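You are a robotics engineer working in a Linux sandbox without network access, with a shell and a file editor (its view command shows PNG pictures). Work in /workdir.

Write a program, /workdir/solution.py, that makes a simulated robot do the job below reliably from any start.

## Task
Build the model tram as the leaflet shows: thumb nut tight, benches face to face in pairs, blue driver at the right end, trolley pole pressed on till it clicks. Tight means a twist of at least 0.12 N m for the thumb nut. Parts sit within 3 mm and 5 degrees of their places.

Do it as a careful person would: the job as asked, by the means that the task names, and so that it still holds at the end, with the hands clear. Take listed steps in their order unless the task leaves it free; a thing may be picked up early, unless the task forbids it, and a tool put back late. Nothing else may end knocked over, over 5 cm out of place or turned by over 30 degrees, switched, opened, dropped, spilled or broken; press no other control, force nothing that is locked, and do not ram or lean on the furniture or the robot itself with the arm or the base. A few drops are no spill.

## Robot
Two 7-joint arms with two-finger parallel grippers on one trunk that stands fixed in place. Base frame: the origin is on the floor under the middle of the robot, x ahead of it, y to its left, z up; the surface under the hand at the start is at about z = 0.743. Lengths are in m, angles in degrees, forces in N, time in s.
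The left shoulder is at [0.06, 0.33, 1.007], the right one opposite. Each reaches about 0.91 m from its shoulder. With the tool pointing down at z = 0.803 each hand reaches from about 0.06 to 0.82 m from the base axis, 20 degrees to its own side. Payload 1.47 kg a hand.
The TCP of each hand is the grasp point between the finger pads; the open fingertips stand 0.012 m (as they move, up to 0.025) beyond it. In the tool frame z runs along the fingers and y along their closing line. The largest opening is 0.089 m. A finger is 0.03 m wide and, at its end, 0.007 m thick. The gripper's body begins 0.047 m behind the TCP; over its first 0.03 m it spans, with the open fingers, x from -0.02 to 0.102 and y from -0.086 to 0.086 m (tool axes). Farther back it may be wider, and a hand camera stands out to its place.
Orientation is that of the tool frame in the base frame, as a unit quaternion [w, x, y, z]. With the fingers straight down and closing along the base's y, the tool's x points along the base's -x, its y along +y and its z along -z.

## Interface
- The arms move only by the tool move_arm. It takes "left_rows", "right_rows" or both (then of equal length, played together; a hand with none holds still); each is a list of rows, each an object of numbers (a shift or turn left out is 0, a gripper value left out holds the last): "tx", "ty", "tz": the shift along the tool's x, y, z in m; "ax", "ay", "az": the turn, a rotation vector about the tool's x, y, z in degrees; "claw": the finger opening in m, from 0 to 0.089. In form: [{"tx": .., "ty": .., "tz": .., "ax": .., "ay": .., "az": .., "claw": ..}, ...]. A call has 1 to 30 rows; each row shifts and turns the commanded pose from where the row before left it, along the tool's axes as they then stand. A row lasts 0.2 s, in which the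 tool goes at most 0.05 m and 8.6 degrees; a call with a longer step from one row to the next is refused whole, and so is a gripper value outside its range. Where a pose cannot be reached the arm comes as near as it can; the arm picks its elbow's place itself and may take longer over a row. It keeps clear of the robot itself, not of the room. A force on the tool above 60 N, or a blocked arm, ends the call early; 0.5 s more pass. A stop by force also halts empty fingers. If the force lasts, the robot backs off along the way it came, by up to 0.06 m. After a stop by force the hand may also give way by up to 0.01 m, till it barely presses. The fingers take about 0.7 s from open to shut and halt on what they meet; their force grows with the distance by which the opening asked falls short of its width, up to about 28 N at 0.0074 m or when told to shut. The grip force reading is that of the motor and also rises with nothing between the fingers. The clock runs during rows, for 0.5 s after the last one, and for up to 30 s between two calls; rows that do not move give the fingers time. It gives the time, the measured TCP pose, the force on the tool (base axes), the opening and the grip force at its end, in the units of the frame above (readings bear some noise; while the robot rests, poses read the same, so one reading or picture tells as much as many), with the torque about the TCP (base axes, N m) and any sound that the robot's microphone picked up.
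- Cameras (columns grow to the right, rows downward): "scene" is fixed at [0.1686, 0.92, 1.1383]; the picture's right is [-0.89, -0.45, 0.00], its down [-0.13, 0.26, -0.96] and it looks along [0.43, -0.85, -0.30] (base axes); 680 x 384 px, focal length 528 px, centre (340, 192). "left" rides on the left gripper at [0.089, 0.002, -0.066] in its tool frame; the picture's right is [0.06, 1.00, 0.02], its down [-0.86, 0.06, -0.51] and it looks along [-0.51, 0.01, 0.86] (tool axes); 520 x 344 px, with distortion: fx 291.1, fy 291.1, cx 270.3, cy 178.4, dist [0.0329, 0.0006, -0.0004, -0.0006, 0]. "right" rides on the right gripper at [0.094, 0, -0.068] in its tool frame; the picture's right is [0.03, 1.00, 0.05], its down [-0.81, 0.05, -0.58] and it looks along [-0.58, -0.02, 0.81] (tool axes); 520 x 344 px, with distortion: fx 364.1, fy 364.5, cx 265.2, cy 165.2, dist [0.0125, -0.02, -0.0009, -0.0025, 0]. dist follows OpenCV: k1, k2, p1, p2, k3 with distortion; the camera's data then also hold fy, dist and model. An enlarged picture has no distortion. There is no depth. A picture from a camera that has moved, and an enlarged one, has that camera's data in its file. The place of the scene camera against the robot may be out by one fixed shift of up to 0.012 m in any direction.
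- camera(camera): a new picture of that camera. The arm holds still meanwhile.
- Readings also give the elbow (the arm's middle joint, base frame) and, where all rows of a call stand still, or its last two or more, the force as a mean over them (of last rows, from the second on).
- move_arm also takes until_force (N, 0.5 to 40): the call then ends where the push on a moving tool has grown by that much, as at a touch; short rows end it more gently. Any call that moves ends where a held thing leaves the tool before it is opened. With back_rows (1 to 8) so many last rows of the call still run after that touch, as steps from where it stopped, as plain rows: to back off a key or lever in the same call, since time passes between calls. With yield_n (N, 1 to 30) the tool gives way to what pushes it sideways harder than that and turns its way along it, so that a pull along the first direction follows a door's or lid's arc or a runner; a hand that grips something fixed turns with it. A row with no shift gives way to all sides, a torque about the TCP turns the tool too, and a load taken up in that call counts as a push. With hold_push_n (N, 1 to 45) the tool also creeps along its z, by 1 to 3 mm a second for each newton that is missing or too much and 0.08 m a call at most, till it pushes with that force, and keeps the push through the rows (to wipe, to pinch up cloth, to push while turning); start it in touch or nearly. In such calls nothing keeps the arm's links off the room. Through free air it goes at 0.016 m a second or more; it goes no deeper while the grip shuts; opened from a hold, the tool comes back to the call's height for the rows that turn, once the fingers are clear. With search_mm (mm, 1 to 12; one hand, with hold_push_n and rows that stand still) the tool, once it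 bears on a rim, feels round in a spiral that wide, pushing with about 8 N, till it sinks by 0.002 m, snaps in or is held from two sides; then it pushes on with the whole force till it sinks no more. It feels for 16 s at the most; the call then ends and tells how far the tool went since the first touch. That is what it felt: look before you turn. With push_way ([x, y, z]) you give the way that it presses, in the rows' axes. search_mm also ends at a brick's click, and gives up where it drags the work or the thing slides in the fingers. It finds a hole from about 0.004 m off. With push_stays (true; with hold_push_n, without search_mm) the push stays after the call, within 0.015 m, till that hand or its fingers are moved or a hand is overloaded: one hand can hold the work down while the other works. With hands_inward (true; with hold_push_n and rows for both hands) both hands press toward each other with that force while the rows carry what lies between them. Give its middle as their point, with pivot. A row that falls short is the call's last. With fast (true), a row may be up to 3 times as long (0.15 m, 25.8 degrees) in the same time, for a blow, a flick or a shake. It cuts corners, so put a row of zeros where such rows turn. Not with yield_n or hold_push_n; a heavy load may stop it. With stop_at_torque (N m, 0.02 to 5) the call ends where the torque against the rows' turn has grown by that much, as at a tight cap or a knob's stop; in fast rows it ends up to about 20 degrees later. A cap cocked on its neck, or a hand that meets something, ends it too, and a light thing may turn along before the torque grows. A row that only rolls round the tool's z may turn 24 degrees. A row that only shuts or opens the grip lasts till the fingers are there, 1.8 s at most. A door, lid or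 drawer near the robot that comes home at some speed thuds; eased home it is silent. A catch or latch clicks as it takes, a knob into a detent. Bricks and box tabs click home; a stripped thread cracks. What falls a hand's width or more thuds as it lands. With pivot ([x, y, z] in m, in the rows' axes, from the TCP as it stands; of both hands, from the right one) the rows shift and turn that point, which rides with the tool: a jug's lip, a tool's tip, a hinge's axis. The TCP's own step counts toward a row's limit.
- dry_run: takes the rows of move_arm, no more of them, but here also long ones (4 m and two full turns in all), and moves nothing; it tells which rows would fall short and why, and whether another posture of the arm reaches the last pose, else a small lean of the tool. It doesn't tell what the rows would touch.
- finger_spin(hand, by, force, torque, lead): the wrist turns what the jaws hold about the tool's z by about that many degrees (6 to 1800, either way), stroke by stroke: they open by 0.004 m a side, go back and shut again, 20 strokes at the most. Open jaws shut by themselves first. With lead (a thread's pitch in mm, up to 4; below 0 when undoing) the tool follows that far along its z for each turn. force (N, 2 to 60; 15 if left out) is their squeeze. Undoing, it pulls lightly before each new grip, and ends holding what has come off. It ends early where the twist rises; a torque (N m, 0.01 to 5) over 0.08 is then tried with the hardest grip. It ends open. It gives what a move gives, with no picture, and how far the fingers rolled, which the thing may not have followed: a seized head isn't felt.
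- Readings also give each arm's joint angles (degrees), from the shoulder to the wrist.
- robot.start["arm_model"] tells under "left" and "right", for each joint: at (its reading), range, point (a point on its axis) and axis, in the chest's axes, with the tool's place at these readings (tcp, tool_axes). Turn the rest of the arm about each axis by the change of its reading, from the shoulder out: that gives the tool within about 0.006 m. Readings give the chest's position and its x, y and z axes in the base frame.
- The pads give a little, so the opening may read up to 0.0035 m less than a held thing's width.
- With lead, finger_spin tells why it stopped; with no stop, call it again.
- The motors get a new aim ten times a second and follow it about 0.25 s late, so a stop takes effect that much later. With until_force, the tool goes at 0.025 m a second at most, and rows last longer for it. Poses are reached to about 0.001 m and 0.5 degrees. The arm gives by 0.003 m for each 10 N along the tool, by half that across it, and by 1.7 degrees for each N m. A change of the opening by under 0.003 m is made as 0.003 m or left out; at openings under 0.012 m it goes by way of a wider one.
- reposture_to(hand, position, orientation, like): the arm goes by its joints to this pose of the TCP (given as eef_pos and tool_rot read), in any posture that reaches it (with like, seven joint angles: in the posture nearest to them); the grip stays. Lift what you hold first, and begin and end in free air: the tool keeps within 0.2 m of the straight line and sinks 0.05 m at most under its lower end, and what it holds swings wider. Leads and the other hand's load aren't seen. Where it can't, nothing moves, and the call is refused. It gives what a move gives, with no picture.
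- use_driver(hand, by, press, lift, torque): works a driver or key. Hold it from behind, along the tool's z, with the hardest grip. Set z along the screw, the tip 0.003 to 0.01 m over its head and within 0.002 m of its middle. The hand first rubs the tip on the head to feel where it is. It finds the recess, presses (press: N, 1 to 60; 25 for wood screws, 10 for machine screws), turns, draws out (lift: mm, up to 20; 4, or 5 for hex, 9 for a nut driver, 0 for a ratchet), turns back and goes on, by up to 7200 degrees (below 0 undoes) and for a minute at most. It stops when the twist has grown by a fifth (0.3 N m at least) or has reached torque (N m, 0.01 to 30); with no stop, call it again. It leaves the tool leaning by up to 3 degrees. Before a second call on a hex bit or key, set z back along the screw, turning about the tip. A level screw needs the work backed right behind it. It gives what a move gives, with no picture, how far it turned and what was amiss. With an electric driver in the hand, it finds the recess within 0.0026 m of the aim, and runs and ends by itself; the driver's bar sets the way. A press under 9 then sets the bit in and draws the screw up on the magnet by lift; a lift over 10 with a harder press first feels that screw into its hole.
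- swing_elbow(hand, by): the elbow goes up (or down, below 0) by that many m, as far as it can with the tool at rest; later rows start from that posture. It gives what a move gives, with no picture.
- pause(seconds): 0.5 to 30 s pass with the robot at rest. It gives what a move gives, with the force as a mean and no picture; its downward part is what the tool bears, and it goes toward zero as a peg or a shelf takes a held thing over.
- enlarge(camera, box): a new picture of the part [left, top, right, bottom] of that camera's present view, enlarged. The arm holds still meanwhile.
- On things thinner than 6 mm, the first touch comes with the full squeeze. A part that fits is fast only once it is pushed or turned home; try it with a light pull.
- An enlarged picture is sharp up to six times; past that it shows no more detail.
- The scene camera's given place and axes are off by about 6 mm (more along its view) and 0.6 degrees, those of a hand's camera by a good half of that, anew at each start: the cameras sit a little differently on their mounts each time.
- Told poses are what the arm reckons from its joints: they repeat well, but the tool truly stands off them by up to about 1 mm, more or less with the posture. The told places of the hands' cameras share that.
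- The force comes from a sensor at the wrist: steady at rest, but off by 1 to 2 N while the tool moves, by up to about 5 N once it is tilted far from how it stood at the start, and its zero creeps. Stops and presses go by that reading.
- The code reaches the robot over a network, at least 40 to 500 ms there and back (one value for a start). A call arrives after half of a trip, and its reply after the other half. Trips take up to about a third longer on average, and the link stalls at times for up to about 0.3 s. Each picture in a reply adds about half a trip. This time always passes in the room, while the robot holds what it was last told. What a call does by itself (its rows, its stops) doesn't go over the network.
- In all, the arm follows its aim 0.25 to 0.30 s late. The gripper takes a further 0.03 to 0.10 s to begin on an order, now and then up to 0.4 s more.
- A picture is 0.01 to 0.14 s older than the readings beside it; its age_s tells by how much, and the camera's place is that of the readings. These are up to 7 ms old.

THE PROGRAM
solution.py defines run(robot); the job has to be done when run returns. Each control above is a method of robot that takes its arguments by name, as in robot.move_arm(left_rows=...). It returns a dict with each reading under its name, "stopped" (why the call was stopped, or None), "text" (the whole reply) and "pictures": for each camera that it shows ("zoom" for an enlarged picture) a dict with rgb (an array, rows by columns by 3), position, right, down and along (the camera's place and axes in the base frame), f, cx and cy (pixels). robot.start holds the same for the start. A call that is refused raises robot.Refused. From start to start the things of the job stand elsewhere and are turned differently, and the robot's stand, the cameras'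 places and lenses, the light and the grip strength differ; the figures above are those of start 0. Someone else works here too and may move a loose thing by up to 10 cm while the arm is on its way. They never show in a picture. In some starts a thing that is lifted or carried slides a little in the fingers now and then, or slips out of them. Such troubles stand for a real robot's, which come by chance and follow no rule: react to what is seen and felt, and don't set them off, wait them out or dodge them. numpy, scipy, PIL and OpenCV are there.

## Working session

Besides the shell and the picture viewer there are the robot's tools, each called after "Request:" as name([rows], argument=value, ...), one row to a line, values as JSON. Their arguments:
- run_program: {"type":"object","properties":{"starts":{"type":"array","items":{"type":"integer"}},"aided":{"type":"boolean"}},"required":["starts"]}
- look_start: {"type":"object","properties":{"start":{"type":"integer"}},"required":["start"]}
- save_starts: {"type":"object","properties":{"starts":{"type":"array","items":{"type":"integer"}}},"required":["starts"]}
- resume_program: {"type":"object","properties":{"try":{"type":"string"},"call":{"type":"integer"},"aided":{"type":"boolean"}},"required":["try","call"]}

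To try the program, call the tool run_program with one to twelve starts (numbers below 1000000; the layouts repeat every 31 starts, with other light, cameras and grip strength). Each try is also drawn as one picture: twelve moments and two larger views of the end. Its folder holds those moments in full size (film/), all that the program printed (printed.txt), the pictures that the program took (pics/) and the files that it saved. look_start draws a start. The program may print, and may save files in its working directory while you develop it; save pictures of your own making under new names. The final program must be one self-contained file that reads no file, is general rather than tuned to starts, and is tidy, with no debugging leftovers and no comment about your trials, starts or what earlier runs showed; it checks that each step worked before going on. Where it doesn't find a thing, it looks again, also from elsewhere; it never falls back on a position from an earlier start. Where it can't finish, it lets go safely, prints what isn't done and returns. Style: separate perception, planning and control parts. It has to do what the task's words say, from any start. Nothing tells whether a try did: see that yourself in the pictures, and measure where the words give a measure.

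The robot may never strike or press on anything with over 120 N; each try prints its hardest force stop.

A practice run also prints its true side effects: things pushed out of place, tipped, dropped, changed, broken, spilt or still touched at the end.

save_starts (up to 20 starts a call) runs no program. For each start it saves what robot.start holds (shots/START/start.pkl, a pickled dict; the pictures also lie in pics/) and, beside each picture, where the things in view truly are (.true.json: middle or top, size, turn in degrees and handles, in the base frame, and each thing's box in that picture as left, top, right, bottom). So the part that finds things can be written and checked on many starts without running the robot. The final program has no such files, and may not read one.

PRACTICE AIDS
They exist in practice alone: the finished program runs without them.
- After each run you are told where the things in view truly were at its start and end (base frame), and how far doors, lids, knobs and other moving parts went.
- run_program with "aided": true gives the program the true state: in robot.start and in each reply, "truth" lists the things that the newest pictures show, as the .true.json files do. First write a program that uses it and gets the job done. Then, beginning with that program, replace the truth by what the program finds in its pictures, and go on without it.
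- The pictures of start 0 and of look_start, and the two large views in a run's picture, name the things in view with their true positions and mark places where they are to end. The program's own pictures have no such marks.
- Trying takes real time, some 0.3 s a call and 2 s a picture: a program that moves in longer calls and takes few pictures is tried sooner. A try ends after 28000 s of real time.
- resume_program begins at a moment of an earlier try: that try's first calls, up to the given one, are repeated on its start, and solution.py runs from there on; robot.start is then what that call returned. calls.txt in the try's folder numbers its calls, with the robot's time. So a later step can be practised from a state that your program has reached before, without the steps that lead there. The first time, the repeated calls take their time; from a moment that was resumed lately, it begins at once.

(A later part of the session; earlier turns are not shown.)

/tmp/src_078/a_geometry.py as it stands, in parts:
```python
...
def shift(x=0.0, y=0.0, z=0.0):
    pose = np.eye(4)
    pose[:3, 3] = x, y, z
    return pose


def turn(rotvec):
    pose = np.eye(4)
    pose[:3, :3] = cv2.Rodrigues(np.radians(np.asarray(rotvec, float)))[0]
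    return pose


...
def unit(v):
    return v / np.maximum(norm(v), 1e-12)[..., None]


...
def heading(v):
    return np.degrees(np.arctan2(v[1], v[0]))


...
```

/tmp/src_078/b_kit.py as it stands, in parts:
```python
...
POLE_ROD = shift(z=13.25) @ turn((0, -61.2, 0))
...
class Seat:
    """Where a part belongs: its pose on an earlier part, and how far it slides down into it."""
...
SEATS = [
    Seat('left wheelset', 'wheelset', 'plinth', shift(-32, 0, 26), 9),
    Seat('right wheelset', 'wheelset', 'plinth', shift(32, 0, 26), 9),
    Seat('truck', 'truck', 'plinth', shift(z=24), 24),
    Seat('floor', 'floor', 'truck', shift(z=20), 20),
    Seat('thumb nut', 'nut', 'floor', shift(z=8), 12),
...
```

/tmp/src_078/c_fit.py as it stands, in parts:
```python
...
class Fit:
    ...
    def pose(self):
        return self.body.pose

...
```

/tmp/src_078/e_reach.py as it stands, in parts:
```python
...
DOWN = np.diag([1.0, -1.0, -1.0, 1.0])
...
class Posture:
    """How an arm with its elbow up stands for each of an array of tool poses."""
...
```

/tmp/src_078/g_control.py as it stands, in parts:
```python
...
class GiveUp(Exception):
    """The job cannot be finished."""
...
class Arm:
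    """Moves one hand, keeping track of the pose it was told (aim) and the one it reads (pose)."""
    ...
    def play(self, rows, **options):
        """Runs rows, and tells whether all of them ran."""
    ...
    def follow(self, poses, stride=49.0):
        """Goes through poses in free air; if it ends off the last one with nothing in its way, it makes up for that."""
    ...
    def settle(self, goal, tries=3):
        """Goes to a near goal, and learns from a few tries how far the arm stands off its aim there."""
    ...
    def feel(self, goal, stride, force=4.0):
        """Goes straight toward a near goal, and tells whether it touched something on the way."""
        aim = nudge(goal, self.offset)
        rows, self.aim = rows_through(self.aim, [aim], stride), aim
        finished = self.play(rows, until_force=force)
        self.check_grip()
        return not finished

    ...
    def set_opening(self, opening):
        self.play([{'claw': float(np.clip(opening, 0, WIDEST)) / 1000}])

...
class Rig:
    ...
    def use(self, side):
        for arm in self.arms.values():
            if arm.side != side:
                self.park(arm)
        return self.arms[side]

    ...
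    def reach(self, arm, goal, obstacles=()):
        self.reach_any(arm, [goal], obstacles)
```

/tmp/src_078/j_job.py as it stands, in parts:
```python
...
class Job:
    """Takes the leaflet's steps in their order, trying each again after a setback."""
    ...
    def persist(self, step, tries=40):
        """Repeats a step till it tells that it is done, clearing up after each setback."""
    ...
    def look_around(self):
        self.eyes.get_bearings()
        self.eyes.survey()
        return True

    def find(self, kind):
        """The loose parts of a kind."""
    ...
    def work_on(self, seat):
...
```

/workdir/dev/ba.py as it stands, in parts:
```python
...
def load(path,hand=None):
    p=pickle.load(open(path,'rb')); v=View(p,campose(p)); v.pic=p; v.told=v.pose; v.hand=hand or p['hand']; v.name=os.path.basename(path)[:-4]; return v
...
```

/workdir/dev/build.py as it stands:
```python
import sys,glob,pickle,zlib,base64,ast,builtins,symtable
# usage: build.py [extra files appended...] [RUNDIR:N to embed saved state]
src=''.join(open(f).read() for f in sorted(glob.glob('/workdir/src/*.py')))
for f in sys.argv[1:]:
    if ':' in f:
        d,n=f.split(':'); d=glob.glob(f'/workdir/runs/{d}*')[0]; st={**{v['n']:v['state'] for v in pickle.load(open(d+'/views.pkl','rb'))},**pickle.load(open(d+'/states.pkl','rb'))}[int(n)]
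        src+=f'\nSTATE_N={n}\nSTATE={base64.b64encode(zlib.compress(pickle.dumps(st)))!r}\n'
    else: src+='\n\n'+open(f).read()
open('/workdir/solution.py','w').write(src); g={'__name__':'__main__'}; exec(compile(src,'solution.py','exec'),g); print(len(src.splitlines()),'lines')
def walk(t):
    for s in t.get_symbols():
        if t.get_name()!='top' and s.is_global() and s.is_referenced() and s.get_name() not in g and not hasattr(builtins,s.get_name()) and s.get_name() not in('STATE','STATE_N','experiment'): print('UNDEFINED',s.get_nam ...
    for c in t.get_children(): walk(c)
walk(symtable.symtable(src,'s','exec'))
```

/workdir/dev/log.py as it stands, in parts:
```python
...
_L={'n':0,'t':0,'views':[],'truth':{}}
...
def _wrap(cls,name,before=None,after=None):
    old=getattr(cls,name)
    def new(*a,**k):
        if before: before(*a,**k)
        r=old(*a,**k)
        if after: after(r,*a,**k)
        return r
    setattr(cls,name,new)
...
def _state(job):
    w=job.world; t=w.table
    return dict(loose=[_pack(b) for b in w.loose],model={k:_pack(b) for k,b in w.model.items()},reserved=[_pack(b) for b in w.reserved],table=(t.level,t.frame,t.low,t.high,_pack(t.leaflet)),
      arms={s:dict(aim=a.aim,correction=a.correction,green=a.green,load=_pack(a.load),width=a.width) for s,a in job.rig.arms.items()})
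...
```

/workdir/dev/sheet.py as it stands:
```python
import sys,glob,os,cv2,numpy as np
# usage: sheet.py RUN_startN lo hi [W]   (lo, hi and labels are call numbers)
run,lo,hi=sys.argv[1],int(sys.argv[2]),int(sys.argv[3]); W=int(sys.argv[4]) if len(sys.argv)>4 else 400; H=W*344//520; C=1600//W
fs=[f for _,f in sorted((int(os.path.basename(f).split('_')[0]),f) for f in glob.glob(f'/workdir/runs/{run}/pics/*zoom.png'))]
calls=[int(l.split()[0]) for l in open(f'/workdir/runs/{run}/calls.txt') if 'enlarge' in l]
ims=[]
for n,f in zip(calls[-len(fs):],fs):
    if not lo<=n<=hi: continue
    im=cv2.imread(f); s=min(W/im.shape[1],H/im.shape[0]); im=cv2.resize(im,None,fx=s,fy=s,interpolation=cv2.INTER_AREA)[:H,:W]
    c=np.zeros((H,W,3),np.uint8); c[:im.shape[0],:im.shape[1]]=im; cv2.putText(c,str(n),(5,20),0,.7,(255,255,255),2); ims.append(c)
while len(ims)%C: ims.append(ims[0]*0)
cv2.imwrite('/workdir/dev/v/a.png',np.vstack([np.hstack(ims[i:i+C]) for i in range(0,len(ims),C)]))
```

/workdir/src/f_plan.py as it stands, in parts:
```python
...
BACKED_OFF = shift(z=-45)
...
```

View /workdir/dev/v/a.png

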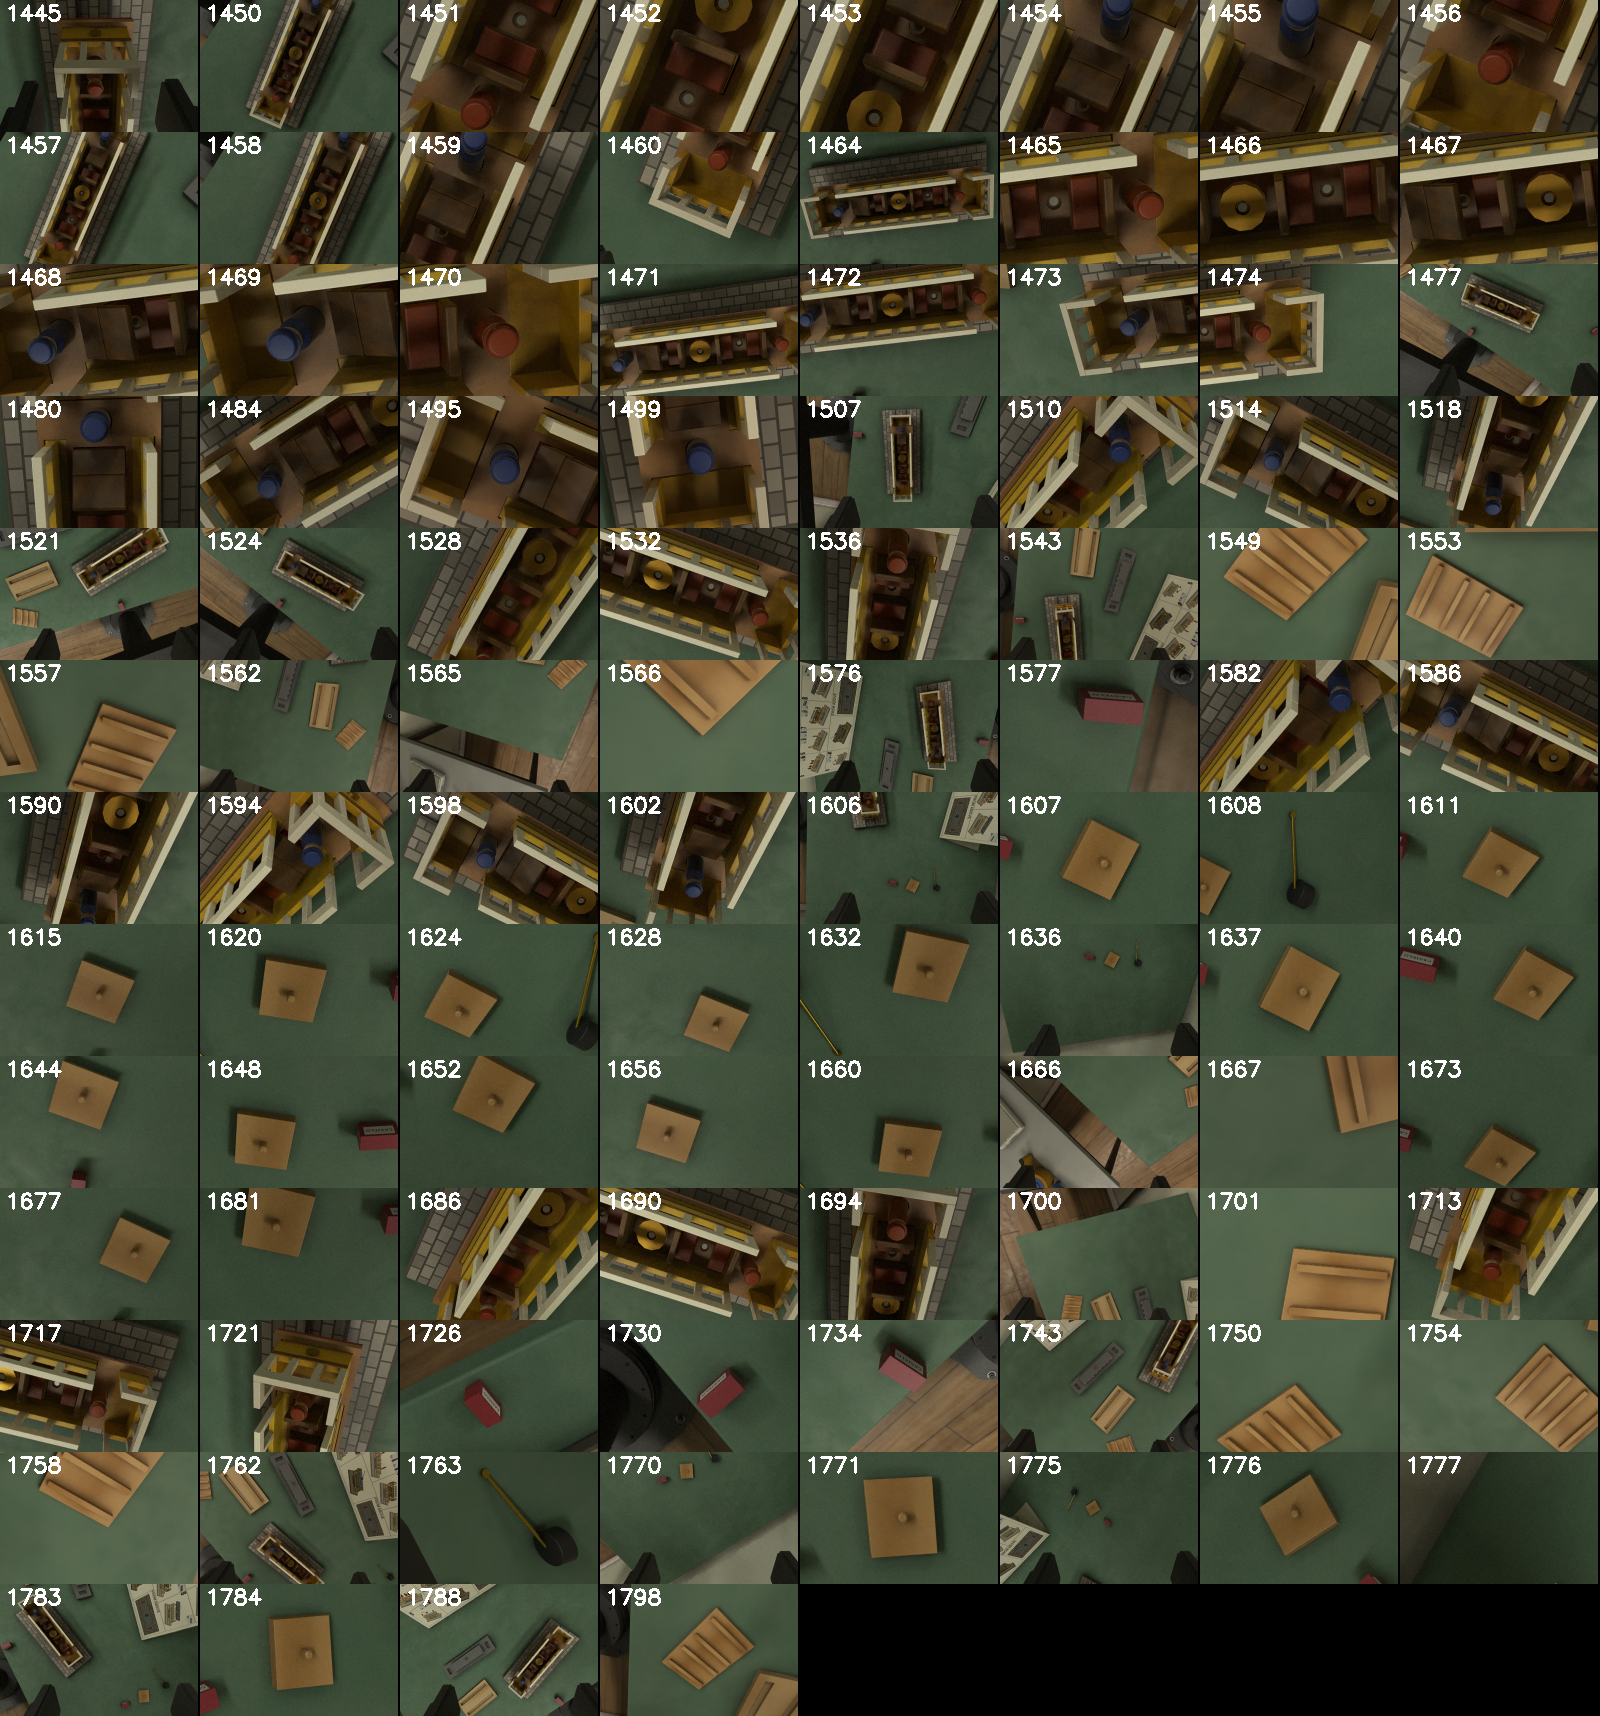

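```bash
cd /workdir && python3 dev/sheet.py 078_start228 1880 2420 160; python3 -c "
from PIL import Image; print(Image.open('dev/v/a.png').size)"
```

```text
(1600, 1260)
```

View /workdir/dev/v/a.png

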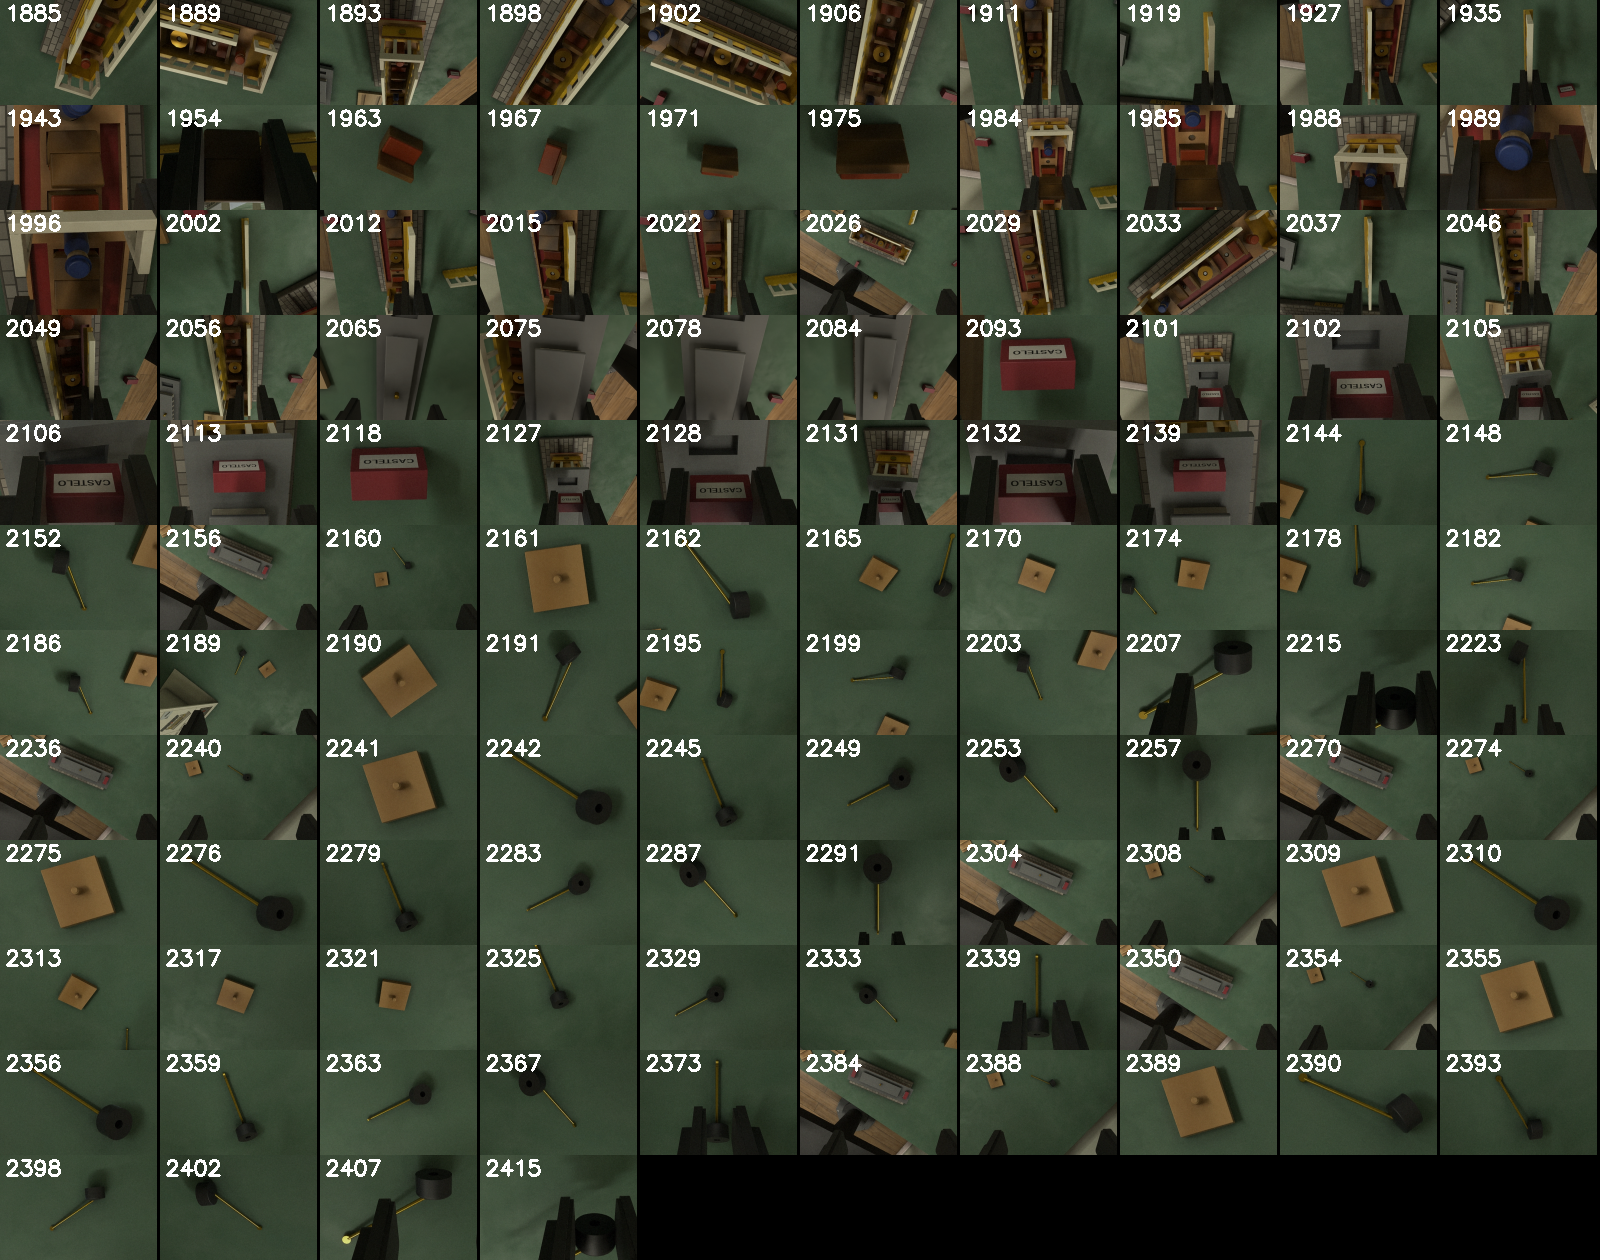

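```bash
cd /workdir && grep -h "grasp .*/2.5" runs/*/log.txt | awk '{print $4}' | sort | uniq -c; grep -c "did not close on the pole" runs/*/log.txt | grep -v ":0"; python3 - <<'E'
import json,glob
for f in glob.glob('shots/228/pics/*.true.json'):
    d=json.load(open(f))
    for t in (d if isinstance(d,list) else d.get('things',d.values())):
        if 'pole' in str(t): print(f,t)
E
grep -n "POLE_ROD =" -A8 src/b_kit.py; sed -n 2223,2236p runs/078_start228/calls.txt;  sed -n 2339,2348p runs/078_start228/calls.txt; python3 dev/sheet.py 078_start228 2415 3062 130
```

```text
      1 3.6/2.5
      2 4.0/2.5
runs/045_start21/log.txt:22
runs/045_start23/log.txt:15
runs/051_start127/log.txt:2
runs/064_start177/log.txt:1
runs/071_start218/log.txt:1
103:POLE_ROD = shift(z=13.25) @ turn((0, -61.2, 0))
104-
105-
106-def pole_solids():
107-    return [lathe([(24, 0.1), (24, 11.3), (23.2, 13), (5, 15)], 'black', sides=24),
108-            rod(2.1, (3, 69.1), 'brass', sides=12).moved(POLE_ROD),
109-            rod(5.9, 2.2, 'brass', sides=12).moved(POLE_ROD @ shift(z=69.1) @ ALONG_Y)]
110-
111-
2223 3631.0 s enlarge
2224 3632.7 s move_arm
2225 3635.1 s move_arm
2226 3636.5 s move_arm
2227 3638.2 s move_arm
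2228 3639.3 s move_arm
2229 3640.9 s move_arm
2230 3642.3 s move_arm
2231 3642.5 s dry_run
2232 3644.3 s move_arm
2233 3645.5 s reposture_to
2234 3649.5 s move_arm
2235 3651.7 s move_arm
2236 3651.8 s enlarge
2339 3828.0 s enlarge
2340 3829.7 s move_arm
2341 3831.9 s move_arm
2342 3833.3 s move_arm
2343 3834.3 s move_arm
2344 3835.3 s move_arm
2345 3837.0 s move_arm
2346 3838.4 s move_arm
2347 3838.6 s dry_run
2348 3842.5 s move_arm
```

View /workdir/dev/v/a.png

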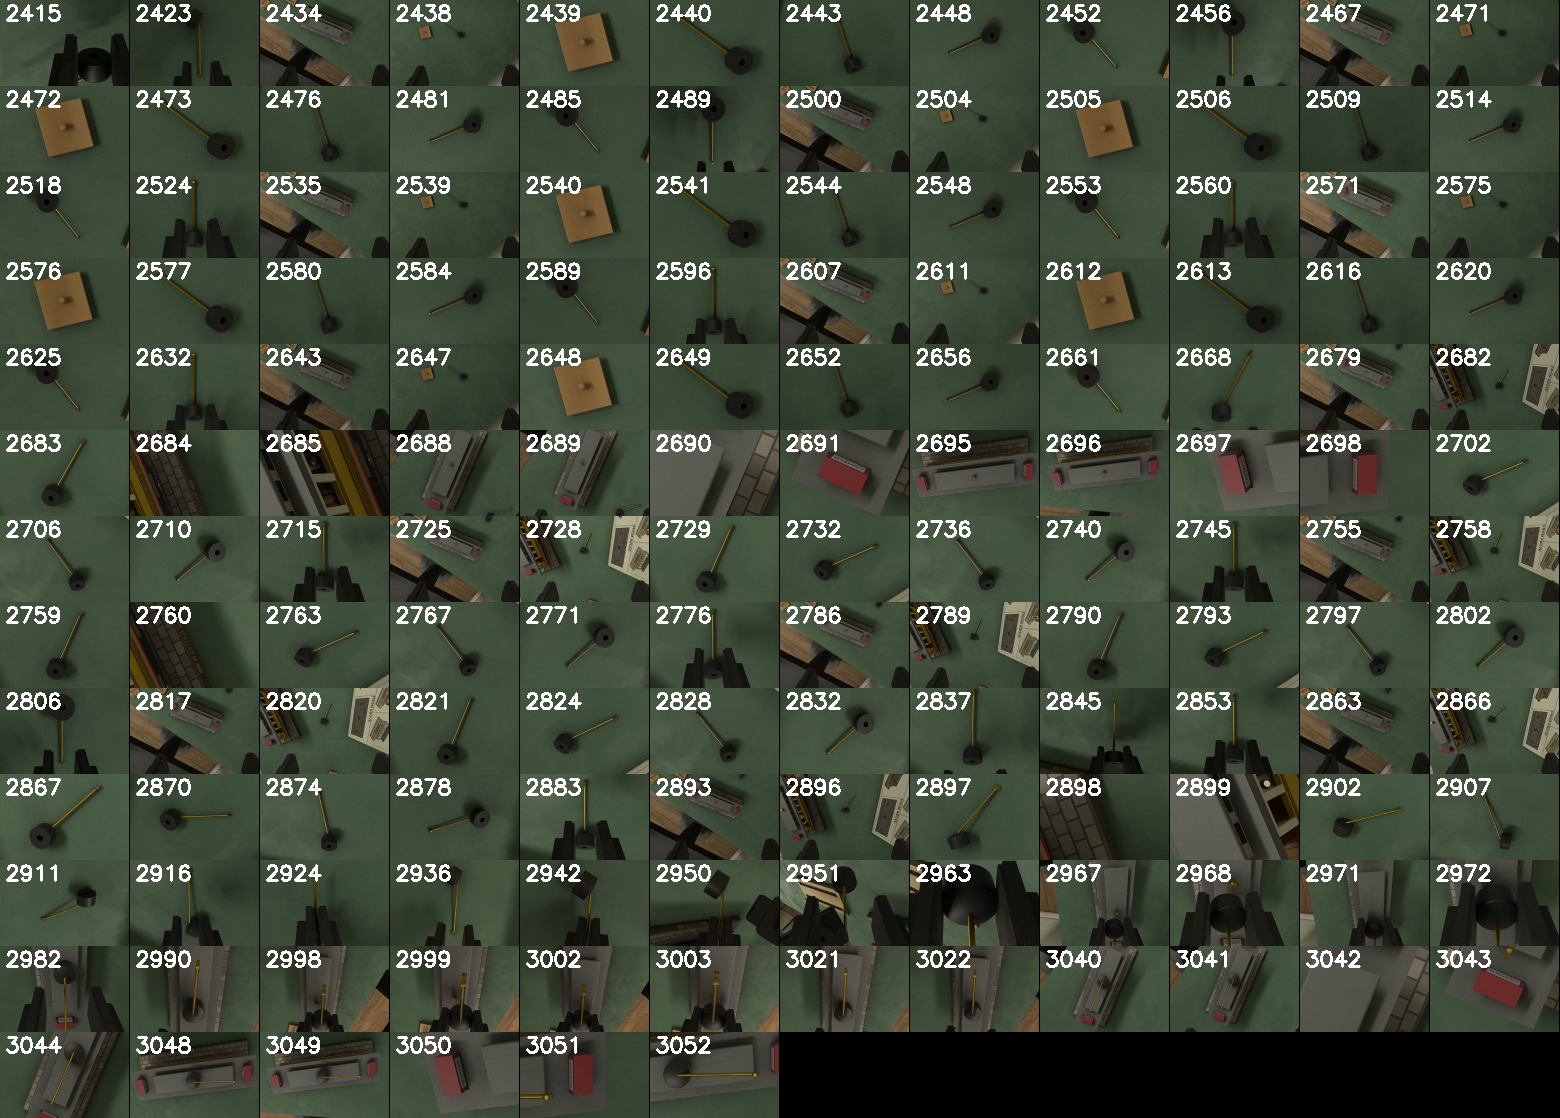

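```bash
cd /workdir && cat dev/e4.py; sed -n 70,110p dev/log.py; cat > dev/e5.py <<'E'
def run(robot):
    np.set_printoptions(precision=2,suppress=True,linewidth=220)
    arm=Arm(robot,'right')
    arm.follow([shift(600,-400,950)@DOWN])
    def truth():
        return [t for t in robot.camera(camera='right')['truth'] if 'pole' in t['name']]
    tr=truth(); print(tr)
    arm.set_opening(0); print('empty',arm.opening); arm.set_opening(25)
    p=[t for t in tr if t['name']=='trolley pole'][0]; r=[t for t in tr if 'rest' in t['name']][0]
    c=1000*np.array(p['centre']); b=1000*np.array(r['centre']); yaw=heading(b-c); print(yaw,p['yaw'])
    yaw=p['yaw']
    def tool(y): 
        return min((shift(*c)@turn(Z*(y+f))@DOWN@shift(z=-17) for f in (0,180)),key=lambda t: abs(Posture(t,'right').roll))
    t=tool(yaw)
    arm.follow([shift(z=90)@t]); arm.settle(shift(z=40)@t,1); print(arm.feel(t,3))
    for k in range(3):
        arm.set_opening(0); a=arm.opening; arm.play([{}]*3); print('rod',a,arm.opening,arm.force); arm.set_opening(25)
    arm.set_opening(0); arm.follow([shift(z=40)@t],5); print(arm.opening); robot.camera(camera='right')
E
python3 dev/build.py dev/e5.py
```

```text
def experiment(job):
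    for a in job.rig.arms.values(): a.aim=a.pose; a.load=None
    w=job.world; seat=next(s for s in SEATS if s.name not in w.model); w.loose=[b for b in w.loose if b.kind!=seat.kind]
    job.eyes.find_model(); job.eyes.search(seat.kind,np.array({'box':[616,-79,760.],'pole':[881,-468,742.]}[seat.kind]))
    try: job.assemble()
    except GiveUp as e: print('Giving up',e)
    job.finish()
_wrap(Hands,'_feel_rim',before=lambda h,a,s:_L.update(lp=a.load.pose),after=lambda r,h,a,s: log('RIM',s.name,gap(a.load.pose,_L['lp'])[:3]))
_wrap(World,'loosen',before=lambda w,s: log('LOOSEN',s.name))
_wrap(Eyes,'floor_skew',after=lambda r,*a: log(f'SKEW {r:.2f}'))
_ms=mark_strength
def mark_strength(*a):
    r=_ms(*a); log('    mark',a[1].kind,r); return r
_sw=swivelled
def swivelled(v,p):
    r=_sw(v,p); log('    swivel',gap(r,p.pose)[5],'to place',gap(r,_L['job'].world.place_of(SEATS[-1]))[5]); return r
_run=run
def run(robot):
    _L.update(f=open('log.txt','w'),states={},n=0,views=[],truths=[],pins=[]); t0=time.time()
    try:
        if 'STATE' in globals():
            _L['n']=STATE_N; job=Job(Proxy(robot)); _restore(job,pickle.loads(zlib.decompress(base64.b64decode(STATE))))
            if 'experiment' in globals(): experiment(job)
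            else:
                try:
                    job.assemble()
                except GiveUp as e: print('Giving up',e)
                job.finish()
        else: _run(Proxy(robot))
    except Exception:
        log(traceback.format_exc()); print(traceback.format_exc()[-1200:])
    finally:
        log('END real',round(time.time()-t0),'cpu',round(time.process_time()),'elbow',_L.get('elbow'),'MB',__import__('resource').getrusage(0).ru_maxrss>>10)
        pickle.dump(_L['views'],open('views.pkl','wb')); pickle.dump(_L['states'],open('states.pkl','wb')); pickle.dump(_L['pins'],open('pins.pkl','wb'))
3406 lines
```

Request:
run_program(starts=[228], aided=true)

```text
start 228: the program crashed; ended at 8 s after 4 calls; force stops 0; side effects: none; picture: runs/082_start228/film.png
truly, at the start (base frame, m): cobbled plinth middle [0.661, -0.146, 0.768], turned 98.0 degrees; wheelset middle [0.365, -0.242, 0.747], turned -113.0 degrees; wheelset middle [0.521, -0.374, 0.747], turned 23.0 degrees; tram truck middle [0.53, -0.07, 0.749], turned 114.0 degrees; tram floor middle [0.435, -0.044, 0.74], turned -94.0 degrees; tram bench middle [0.595, 0.1, 0.75], turned 85.0 degrees; tram bench middle [0.835, -0.314, 0.75], turned -3.0 degrees; tram bench middle [0.514, 0.399, 0.75], turned 129.0 degrees; tram bench middle [0.433, -0.268, 0.75], turned -36.0 degrees; driver figure middle [0.499, -0.528, 0.756], turned -61.0 degrees; passenger figure middle [0.421, -0.196, 0.756], turned 29.0 degrees; tram side middle [0.525, 0.206, 0.768], turned -94.0 degrees; tram side middle [0.569, 0.203, 0.768], turned 86.0 degrees; tram cab middle [0.532, -0.435, 0.764], turned 134.0 degrees; tram cab middle [0.484, -0.287, 0.764], turned -47.0 degrees; tram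 roof middle [0.679, 0.12, 0.751], turned -102.0 degrees
truly, at the end (base frame, m): cobbled plinth middle [0.661, -0.146, 0.768], turned 98.0 degrees; wheelset middle [0.365, -0.242, 0.747], turned -113.0 degrees; wheelset middle [0.521, -0.374, 0.747], turned 23.0 degrees; tram truck middle [0.53, -0.07, 0.749], turned 114.0 degrees; tram floor middle [0.435, -0.044, 0.74], turned -94.0 degrees; tram bench middle [0.595, 0.1, 0.75], turned 85.0 degrees; tram bench middle [0.514, 0.399, 0.75], turned 129.0 degrees; tram bench middle [0.433, -0.268, 0.75], turned -36.0 degrees; driver figure middle [0.499, -0.528, 0.756], turned -61.0 degrees; passenger figure middle [0.421, -0.196, 0.756], turned 29.0 degrees; tram side middle [0.525, 0.206, 0.768], turned -94.0 degrees; tram side middle [0.569, 0.203, 0.768], turned 86.0 degrees; tram cab middle [0.532, -0.435, 0.764], turned 134.0 degrees; tram cab middle [0.484, -0.287, 0.764], turned -47.0 degrees; tram roof middle [0.679, 0.12, 0.751], turned -102.0 degrees; destination box middle [0.361, -0.017, 0.744], turned 90.0 degrees
[]
empty 0.0
Traceback (most recent call last):
  File "solution.py", line 3397, in run
    p=[t for t in tr if t['name']=='trolley pole'][0]; r=[t for t in tr if 'rest' in t['name']][0]
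      ~~~~~~~~~~~~~~~~~~~~~~~~~~~~~~~~~~~~~~~~~~~~^^^
IndexError: list index out of range
```

```bash
cd /workdir && cp /tmp/solution_078.py solution.py
```

```text
(no output)
```

```bash
cd /workdir && sed -i 's/shift(600,-400,950)/shift(670,-420,880)/; s/robot.camera(camera=.right.)\[.truth.\]/robot.enlarge(camera="right",box=[130,40,390,212])["truth"]/' dev/e5.py && python3 dev/build.py dev/e5.py
```

```text
3406 lines
```

Request:
run_program(starts=[228], aided=true)

```text
start 228: the program crashed; ended at 8 s after 4 calls; force stops 0; side effects: none; picture: runs/083_start228/film.png
truly, at the start (base frame, m): cobbled plinth middle [0.661, -0.146, 0.768], turned 98.0 degrees; wheelset middle [0.365, -0.242, 0.747], turned -113.0 degrees; wheelset middle [0.521, -0.374, 0.747], turned 23.0 degrees; tram truck middle [0.53, -0.07, 0.749], turned 114.0 degrees; tram floor middle [0.435, -0.044, 0.74], turned -94.0 degrees; tram bench middle [0.595, 0.1, 0.75], turned 85.0 degrees; tram bench middle [0.835, -0.314, 0.75], turned -3.0 degrees; tram bench middle [0.514, 0.399, 0.75], turned 129.0 degrees; tram bench middle [0.433, -0.268, 0.75], turned -36.0 degrees; driver figure middle [0.499, -0.528, 0.756], turned -61.0 degrees; passenger figure middle [0.421, -0.196, 0.756], turned 29.0 degrees; tram side middle [0.525, 0.206, 0.768], turned -94.0 degrees; tram side middle [0.569, 0.203, 0.768], turned 86.0 degrees; tram cab middle [0.532, -0.435, 0.764], turned 134.0 degrees; tram cab middle [0.484, -0.287, 0.764], turned -47.0 degrees; tram roof middle [0.679, 0.12, 0.751], turned -102.0 degrees
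truly, at the end (base frame, m): cobbled plinth middle [0.661, -0.146, 0.768], turned 98.0 degrees; wheelset middle [0.365, -0.242, 0.747], turned -113.0 degrees; tram truck middle [0.53, -0.07, 0.749], turned 114.0 degrees; tram floor middle [0.435, -0.044, 0.74], turned -94.0 degrees; tram bench middle [0.595, 0.1, 0.75], turned 85.0 degrees; tram bench middle [0.514, 0.399, 0.75], turned 129.0 degrees; tram bench middle [0.433, -0.268, 0.75], turned -36.0 degrees; driver figure middle [0.499, -0.528, 0.756], turned -61.0 degrees; passenger figure middle [0.421, -0.196, 0.756], turned 29.0 degrees; tram side middle [0.525, 0.206, 0.768], turned -94.0 degrees; tram side middle [0.569, 0.203, 0.768], turned 86.0 degrees; tram cab middle [0.532, -0.435, 0.764], turned 134.0 degrees; tram cab middle [0.484, -0.287, 0.764], turned -47.0 degrees; tram roof middle [0.679, 0.12, 0.751], turned -102.0 degrees; destination box middle [0.361, -0.017, 0.744], turned 90.0 degrees; destination box middle [0.58, -0.389, 0.744], turned 74.0 degrees
[]
empty 0.0
Traceback (most recent call last):
  File "solution.py", line 3397, in run
    p=[t for t in tr if t['name']=='trolley pole'][0]; r=[t for t in tr if 'rest' in t['name']][0]
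      ~~~~~~~~~~~~~~~~~~~~~~~~~~~~~~~~~~~~~~~~~~~~^^^
IndexError: list index out of range
```

```bash
cd /workdir && cp /tmp/solution_078.py solution.py
```

```text
(no output)
```

```bash
cd /workdir && cat > dev/e5.py <<'E'
def run(robot):
    np.set_printoptions(precision=2,suppress=True,linewidth=220)
    job=Job(robot); job.look_around(); pole=job.find('pole')[0]; print(pole.middle,pole.pose[2,:3])
    for along,roll in ((40,0),(28,0),(47,0),(40,10),(40,25),(40,-25),(40,45),(40,-45)):
        f=pole.pose@POLE_ROD@shift(z=along)@turn(Z*roll); y=f[:3,1]; z=unit(-Z+y*y[2]); tools=[]
        for s in (1,-1):
            t=shift(*f[:3,3]); t[:3,:3]=np.c_[np.cross(s*y,z),s*y,z]; tools.append(t@shift(z=-19))
        t=min(tools,key=lambda t: Posture(t,'right').strain); arm=job.rig.use('right')
        try:
            arm.set_opening(16); job.rig.reach(arm,t@BACKED_OFF); arm.settle(t@BACKED_OFF,1); touched=arm.feel(t,4)
            arm.set_opening(0); a=arm.opening; arm.play([{}]*3); print('rod',along,roll,touched,a,arm.opening,arm.force); robot.camera(camera='right'); arm.set_opening(16); arm.follow([t@BACKED_OFF],12)
        except Setback as e: print(roll,e)
    raise SystemExit('probe only')
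E
python3 dev/build.py dev/e5.py
```

```text
3401 lines
```

Request:
run_program(starts=[228], aided=true)

```text
start 228: the program crashed; ended at 274 s after 197 calls; force stops 0; side effects: none; picture: runs/084_start228/film.png
truly, at the start (base frame, m): cobbled plinth middle [0.661, -0.146, 0.768], turned 98.0 degrees; wheelset middle [0.365, -0.242, 0.747], turned -113.0 degrees; wheelset middle [0.521, -0.374, 0.747], turned 23.0 degrees; tram truck middle [0.53, -0.07, 0.749], turned 114.0 degrees; tram floor middle [0.435, -0.044, 0.74], turned -94.0 degrees; tram bench middle [0.595, 0.1, 0.75], turned 85.0 degrees; tram bench middle [0.835, -0.314, 0.75], turned -3.0 degrees; tram bench middle [0.514, 0.399, 0.75], turned 129.0 degrees; tram bench middle [0.433, -0.268, 0.75], turned -36.0 degrees; driver figure middle [0.499, -0.528, 0.756], turned -61.0 degrees; passenger figure middle [0.421, -0.196, 0.756], turned 29.0 degrees; tram side middle [0.525, 0.206, 0.768], turned -94.0 degrees; tram side middle [0.569, 0.203, 0.768], turned 86.0 degrees; tram cab middle [0.532, -0.435, 0.764], turned 134.0 degrees; tram cab middle [0.484, -0.287, 0.764], turned -47.0 degrees; tram roof middle [0.679, 0.12, 0.751], turned -102.0 degrees
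truly, at the end (base frame, m): cobbled plinth middle [0.661, -0.146, 0.768], turned 98.0 degrees; wheelset middle [0.365, -0.242, 0.747], turned -113.0 degrees; tram truck middle [0.53, -0.07, 0.749], turned 114.0 degrees; tram floor middle [0.435, -0.044, 0.74], turned -94.0 degrees; tram bench middle [0.595, 0.1, 0.75], turned 85.0 degrees; tram bench middle [0.835, -0.314, 0.75], turned -3.0 degrees; tram bench middle [0.514, 0.399, 0.75], turned 129.0 degrees; tram bench middle [0.433, -0.268, 0.75], turned -36.0 degrees; driver figure middle [0.499, -0.528, 0.756], turned -61.0 degrees; passenger figure middle [0.421, -0.196, 0.756], turned 29.0 degrees; tram side middle [0.525, 0.206, 0.768], turned -94.0 degrees; tram side middle [0.569, 0.203, 0.768], turned 86.0 degrees; tram cab middle [0.532, -0.435, 0.764], turned 134.0 degrees; tram cab middle [0.484, -0.287, 0.764], turned -47.0 degrees; tram roof middle [0.679, 0.12, 0.751], turned -102.0 degrees; destination box middle [0.361, -0.017, 0.744], turned 90.0 degrees
Traceback (most recent call last):
  File "solution.py", line 3391, in run
    job=Job(robot); job.look_around(); pole=job.find('pole')[0]; print(pole.middle,pole.pose[2,:3])
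                                            ~~~~~~~~^^^^^^^^
  File "solution.py", line 3287, in find
    self.eyes.examine(body)
    ~~~~~~~~~~~~~~~~~^^^^^^
  File "solution.py", line 2712, in examine
    self._give_up_on(body)
    ~~~~~~~~~~~~~~~~^^^^^^
  File "solution.py", line 2722, in _give_up_on
    raise Lost(f'the {body.kind} is not where it was', body.kind, body.middle)
<run_path>.Lost: the pole is not where it was
```

```bash
cd /workdir && cp /tmp/solution_078.py solution.py
```

```text
(no output)
```

```bash
cd /workdir && cat > dev/e5.py <<'E'
_wrap(Arm,'holds',after=lambda r,a: a.width<6 and print('holds',_L['n'],r,a.opening,a.width))
def _build(job):
    job.persist(job.look_around); job.persist(job.set_up_plinth)
    seat=Seat('trolley pole','pole','plinth',shift(z=120),8.4)
    def stop(*a): raise GiveUp('ready to build in')
    job.hands.build_in=stop
    def step():
        _L['states'][_L['n']]=_state(job); job.work_on(seat)
    job.persist(step,10)
Job.build=_build
def _fin(job): raise SystemExit('probe only')
Job.finish=_fin
E
python3 dev/build.py dev/log.py dev/e5.py
```

```text
3498 lines
```

Request:
run_program(starts=[228], aided=true)

```text
start 228: the program crashed; ended at 386 s after 258 calls; force stops 0; side effects: none; picture: runs/085_start228/film.png
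truly, at the start (base frame, m): cobbled plinth middle [0.661, -0.146, 0.768], turned 98.0 degrees; wheelset middle [0.365, -0.242, 0.747], turned -113.0 degrees; wheelset middle [0.521, -0.374, 0.747], turned 23.0 degrees; tram truck middle [0.53, -0.07, 0.749], turned 114.0 degrees; tram floor middle [0.435, -0.044, 0.74], turned -94.0 degrees; tram bench middle [0.595, 0.1, 0.75], turned 85.0 degrees; tram bench middle [0.835, -0.314, 0.75], turned -3.0 degrees; tram bench middle [0.514, 0.399, 0.75], turned 129.0 degrees; tram bench middle [0.433, -0.268, 0.75], turned -36.0 degrees; driver figure middle [0.499, -0.528, 0.756], turned -61.0 degrees; passenger figure middle [0.421, -0.196, 0.756], turned 29.0 degrees; tram side middle [0.525, 0.206, 0.768], turned -94.0 degrees; tram side middle [0.569, 0.203, 0.768], turned 86.0 degrees; tram cab middle [0.532, -0.435, 0.764], turned 134.0 degrees; tram cab middle [0.484, -0.287, 0.764], turned -47.0 degrees; tram roof middle [0.679, 0.12, 0.751], turned -102.0 degrees
truly, at the end (base frame, m): cobbled plinth middle [0.579, -0.081, 0.768], turned 68.0 degrees; wheelset middle [0.365, -0.242, 0.747], turned -113.0 degrees; tram truck middle [0.77, 0.309, 0.749], turned 180.0 degrees; tram floor middle [0.435, -0.044, 0.74], turned -94.0 degrees; tram bench middle [0.595, 0.1, 0.75], turned 85.0 degrees; tram bench middle [0.835, -0.314, 0.75], turned -3.0 degrees; tram bench middle [0.514, 0.399, 0.75], turned 129.0 degrees; tram bench middle [0.433, -0.268, 0.75], turned -36.0 degrees; driver figure middle [0.499, -0.528, 0.756], turned -61.0 degrees; passenger figure middle [0.421, -0.196, 0.756], turned 29.0 degrees; tram side middle [0.525, 0.206, 0.768], turned -94.0 degrees; tram side middle [0.569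, 0.203, 0.768], turned 86.0 degrees; tram cab middle [0.532, -0.435, 0.764], turned 134.0 degrees; tram cab middle [0.484, -0.287, 0.764], turned -47.0 degrees; tram roof middle [0.71, 0.16, 0.751], turned 120.0 degrees; destination box middle [0.361, -0.017, 0.744], turned 90.0 degrees
Giving up: ValueError("Seat(name='trolley pole', kind='pole', base='plinth', pose=array([[  1.,   0.,   0.,   0.],\n       [  0.,   1.,   0.,   0.],\n       [  0.,   0.,   1., 120.],\n       [  0.,   0.,   0.,   1.]]), depth=8.4) is not in list")
probe only
```

```bash
cd /workdir && cp /tmp/solution_078.py solution.py; grep -E "PLAN|grasp|PIN|SETBACK|CAL" runs/085_start228/log.txt | cut -c1-200
```

```text
[90 117s] CAL right 735.07 [-5.02 -0.56  1.31 -0.59  0.64  0.01]
[117 154s] CAL left 736.72 [-0.11  1.3   0.06  0.47 -0.11  0.44]
[186 259s] PLAN None left roof [678. 120. 751.] cost 1.7 w56.0 lean 0 up [-0. -0.  1.] [710. 160. 736.] [-0. -0.  1.] to 0
[199 288s]   grasp 56.0/56.0 [-0.19  0.   -0.2   0.   -0.27  0.  ] [ 0.1 -0.4 -0.3]
[209 304s] PLAN None left truck [529. -70. 749.] cost 4.8 w50 lean 0 up [-0.  0.  1.] [770. 310. 736.] [-0.  0.  1.] to 0
[217 321s]   grasp 50.0/50 [-0.52  0.   -0.    0.    0.41  0.  ] [-0.9 -0.1  2.7]
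[226 336s] PLAN None right plinth [ 662. -145.  768.] cost 0.6 w20 lean 0 up [ 0. -0.  1.] [580. -80. 736.] [0. 0. 1.] to 0
[238 357s]   grasp 20.0/20 [ 0.56  0.    0.43  0.   -0.07  0.  ] [0.3 0.  1. ]
[258 386s]   PIN pole [ 753. -394.  744.] 12 (array([ 751., -394.,  744.]), array([0.18, 0.98, 0.01])) 0.75
```

```bash
cd /workdir; cmp solution.py /tmp/solution_078.py && echo "solution.py = 078 build"; diff -rq src /tmp/src_078 && echo "src unchanged"; ls runs | tail -3; python3 -c "
import pickle; print(list(pickle.load(open('runs/085_start228/states.pkl','rb'))))"; cat dev/ed.py; grep -n "holds()\|arm.width\|self.width" src/*.py | cut -c1-190
```

```text
solution.py = 078 build
src unchanged
083_start228
084_start228
085_start228
[246]
def sub(path,a,b):
    path='/workdir/src/'+path if '/' not in path else path
    s=open(path).read(); assert s.count(a)==1,(path,s.count(a),a); open(path,'w').write(s.replace(a,b))
def between(path,a,b,new):
    path='/workdir/src/'+path if '/' not in path else path
    s=open(path).read(); i=s.index(a); j=s.index(b,i) if b else len(s); open(path,'w').write(s[:i]+new+s[j:])
src/f_plan.py:139:        return Grips(self.poses[kept], self.widths[kept], costs[kept])
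src/f_plan.py:461:                if self._fits(shift(z=8) @ tools[k], arm.width, arm.side))
src/g_control.py:66:        self.load, self.width = None, 0.0
src/g_control.py:203:        return max(0.5, self.width - 3.5) < self.opening < self.width + 2
src/g_control.py:206:        if self.load and ('left the tool' in (self.stopped or '') or self.opening < min(3.0, 0.3 * self.width)):
src/h_eyes.py:244:        if best.quality < 0.35 or not arm.holds():
src/i_hands.py:84:        arm.width = max(arm.opening, 4) if plan.manner == 'rough' else plan.width
src/i_hands.py:85:        if not arm.holds():
src/i_hands.py:97:        arm.set_opening(arm.width + 10)
src/i_hands.py:246:                arm.set_opening(arm.width + 10)
```

```bash
cd /workdir && cat > dev/e5.py <<'E'
_wrap(Arm,'holds',after=lambda r,a: a.width<6 and print('holds',_L['n'],r,a.opening,a.width))
def experiment(job):
    seat=SEATS[-1]; seat.base,seat.pose='plinth',shift(z=120)
    def stop(*a): raise GiveUp('ready to build in')
    job.hands.build_in=stop
    def step():
        _L['states'][_L['n']]=_state(job); job.work_on(seat)
    try: job.persist(step,9)
    except GiveUp as e: print(e)
    raise SystemExit('probe only')
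E
python3 dev/build.py dev/log.py dev/e5.py 085_start228:246
```

```text
3499 lines
```

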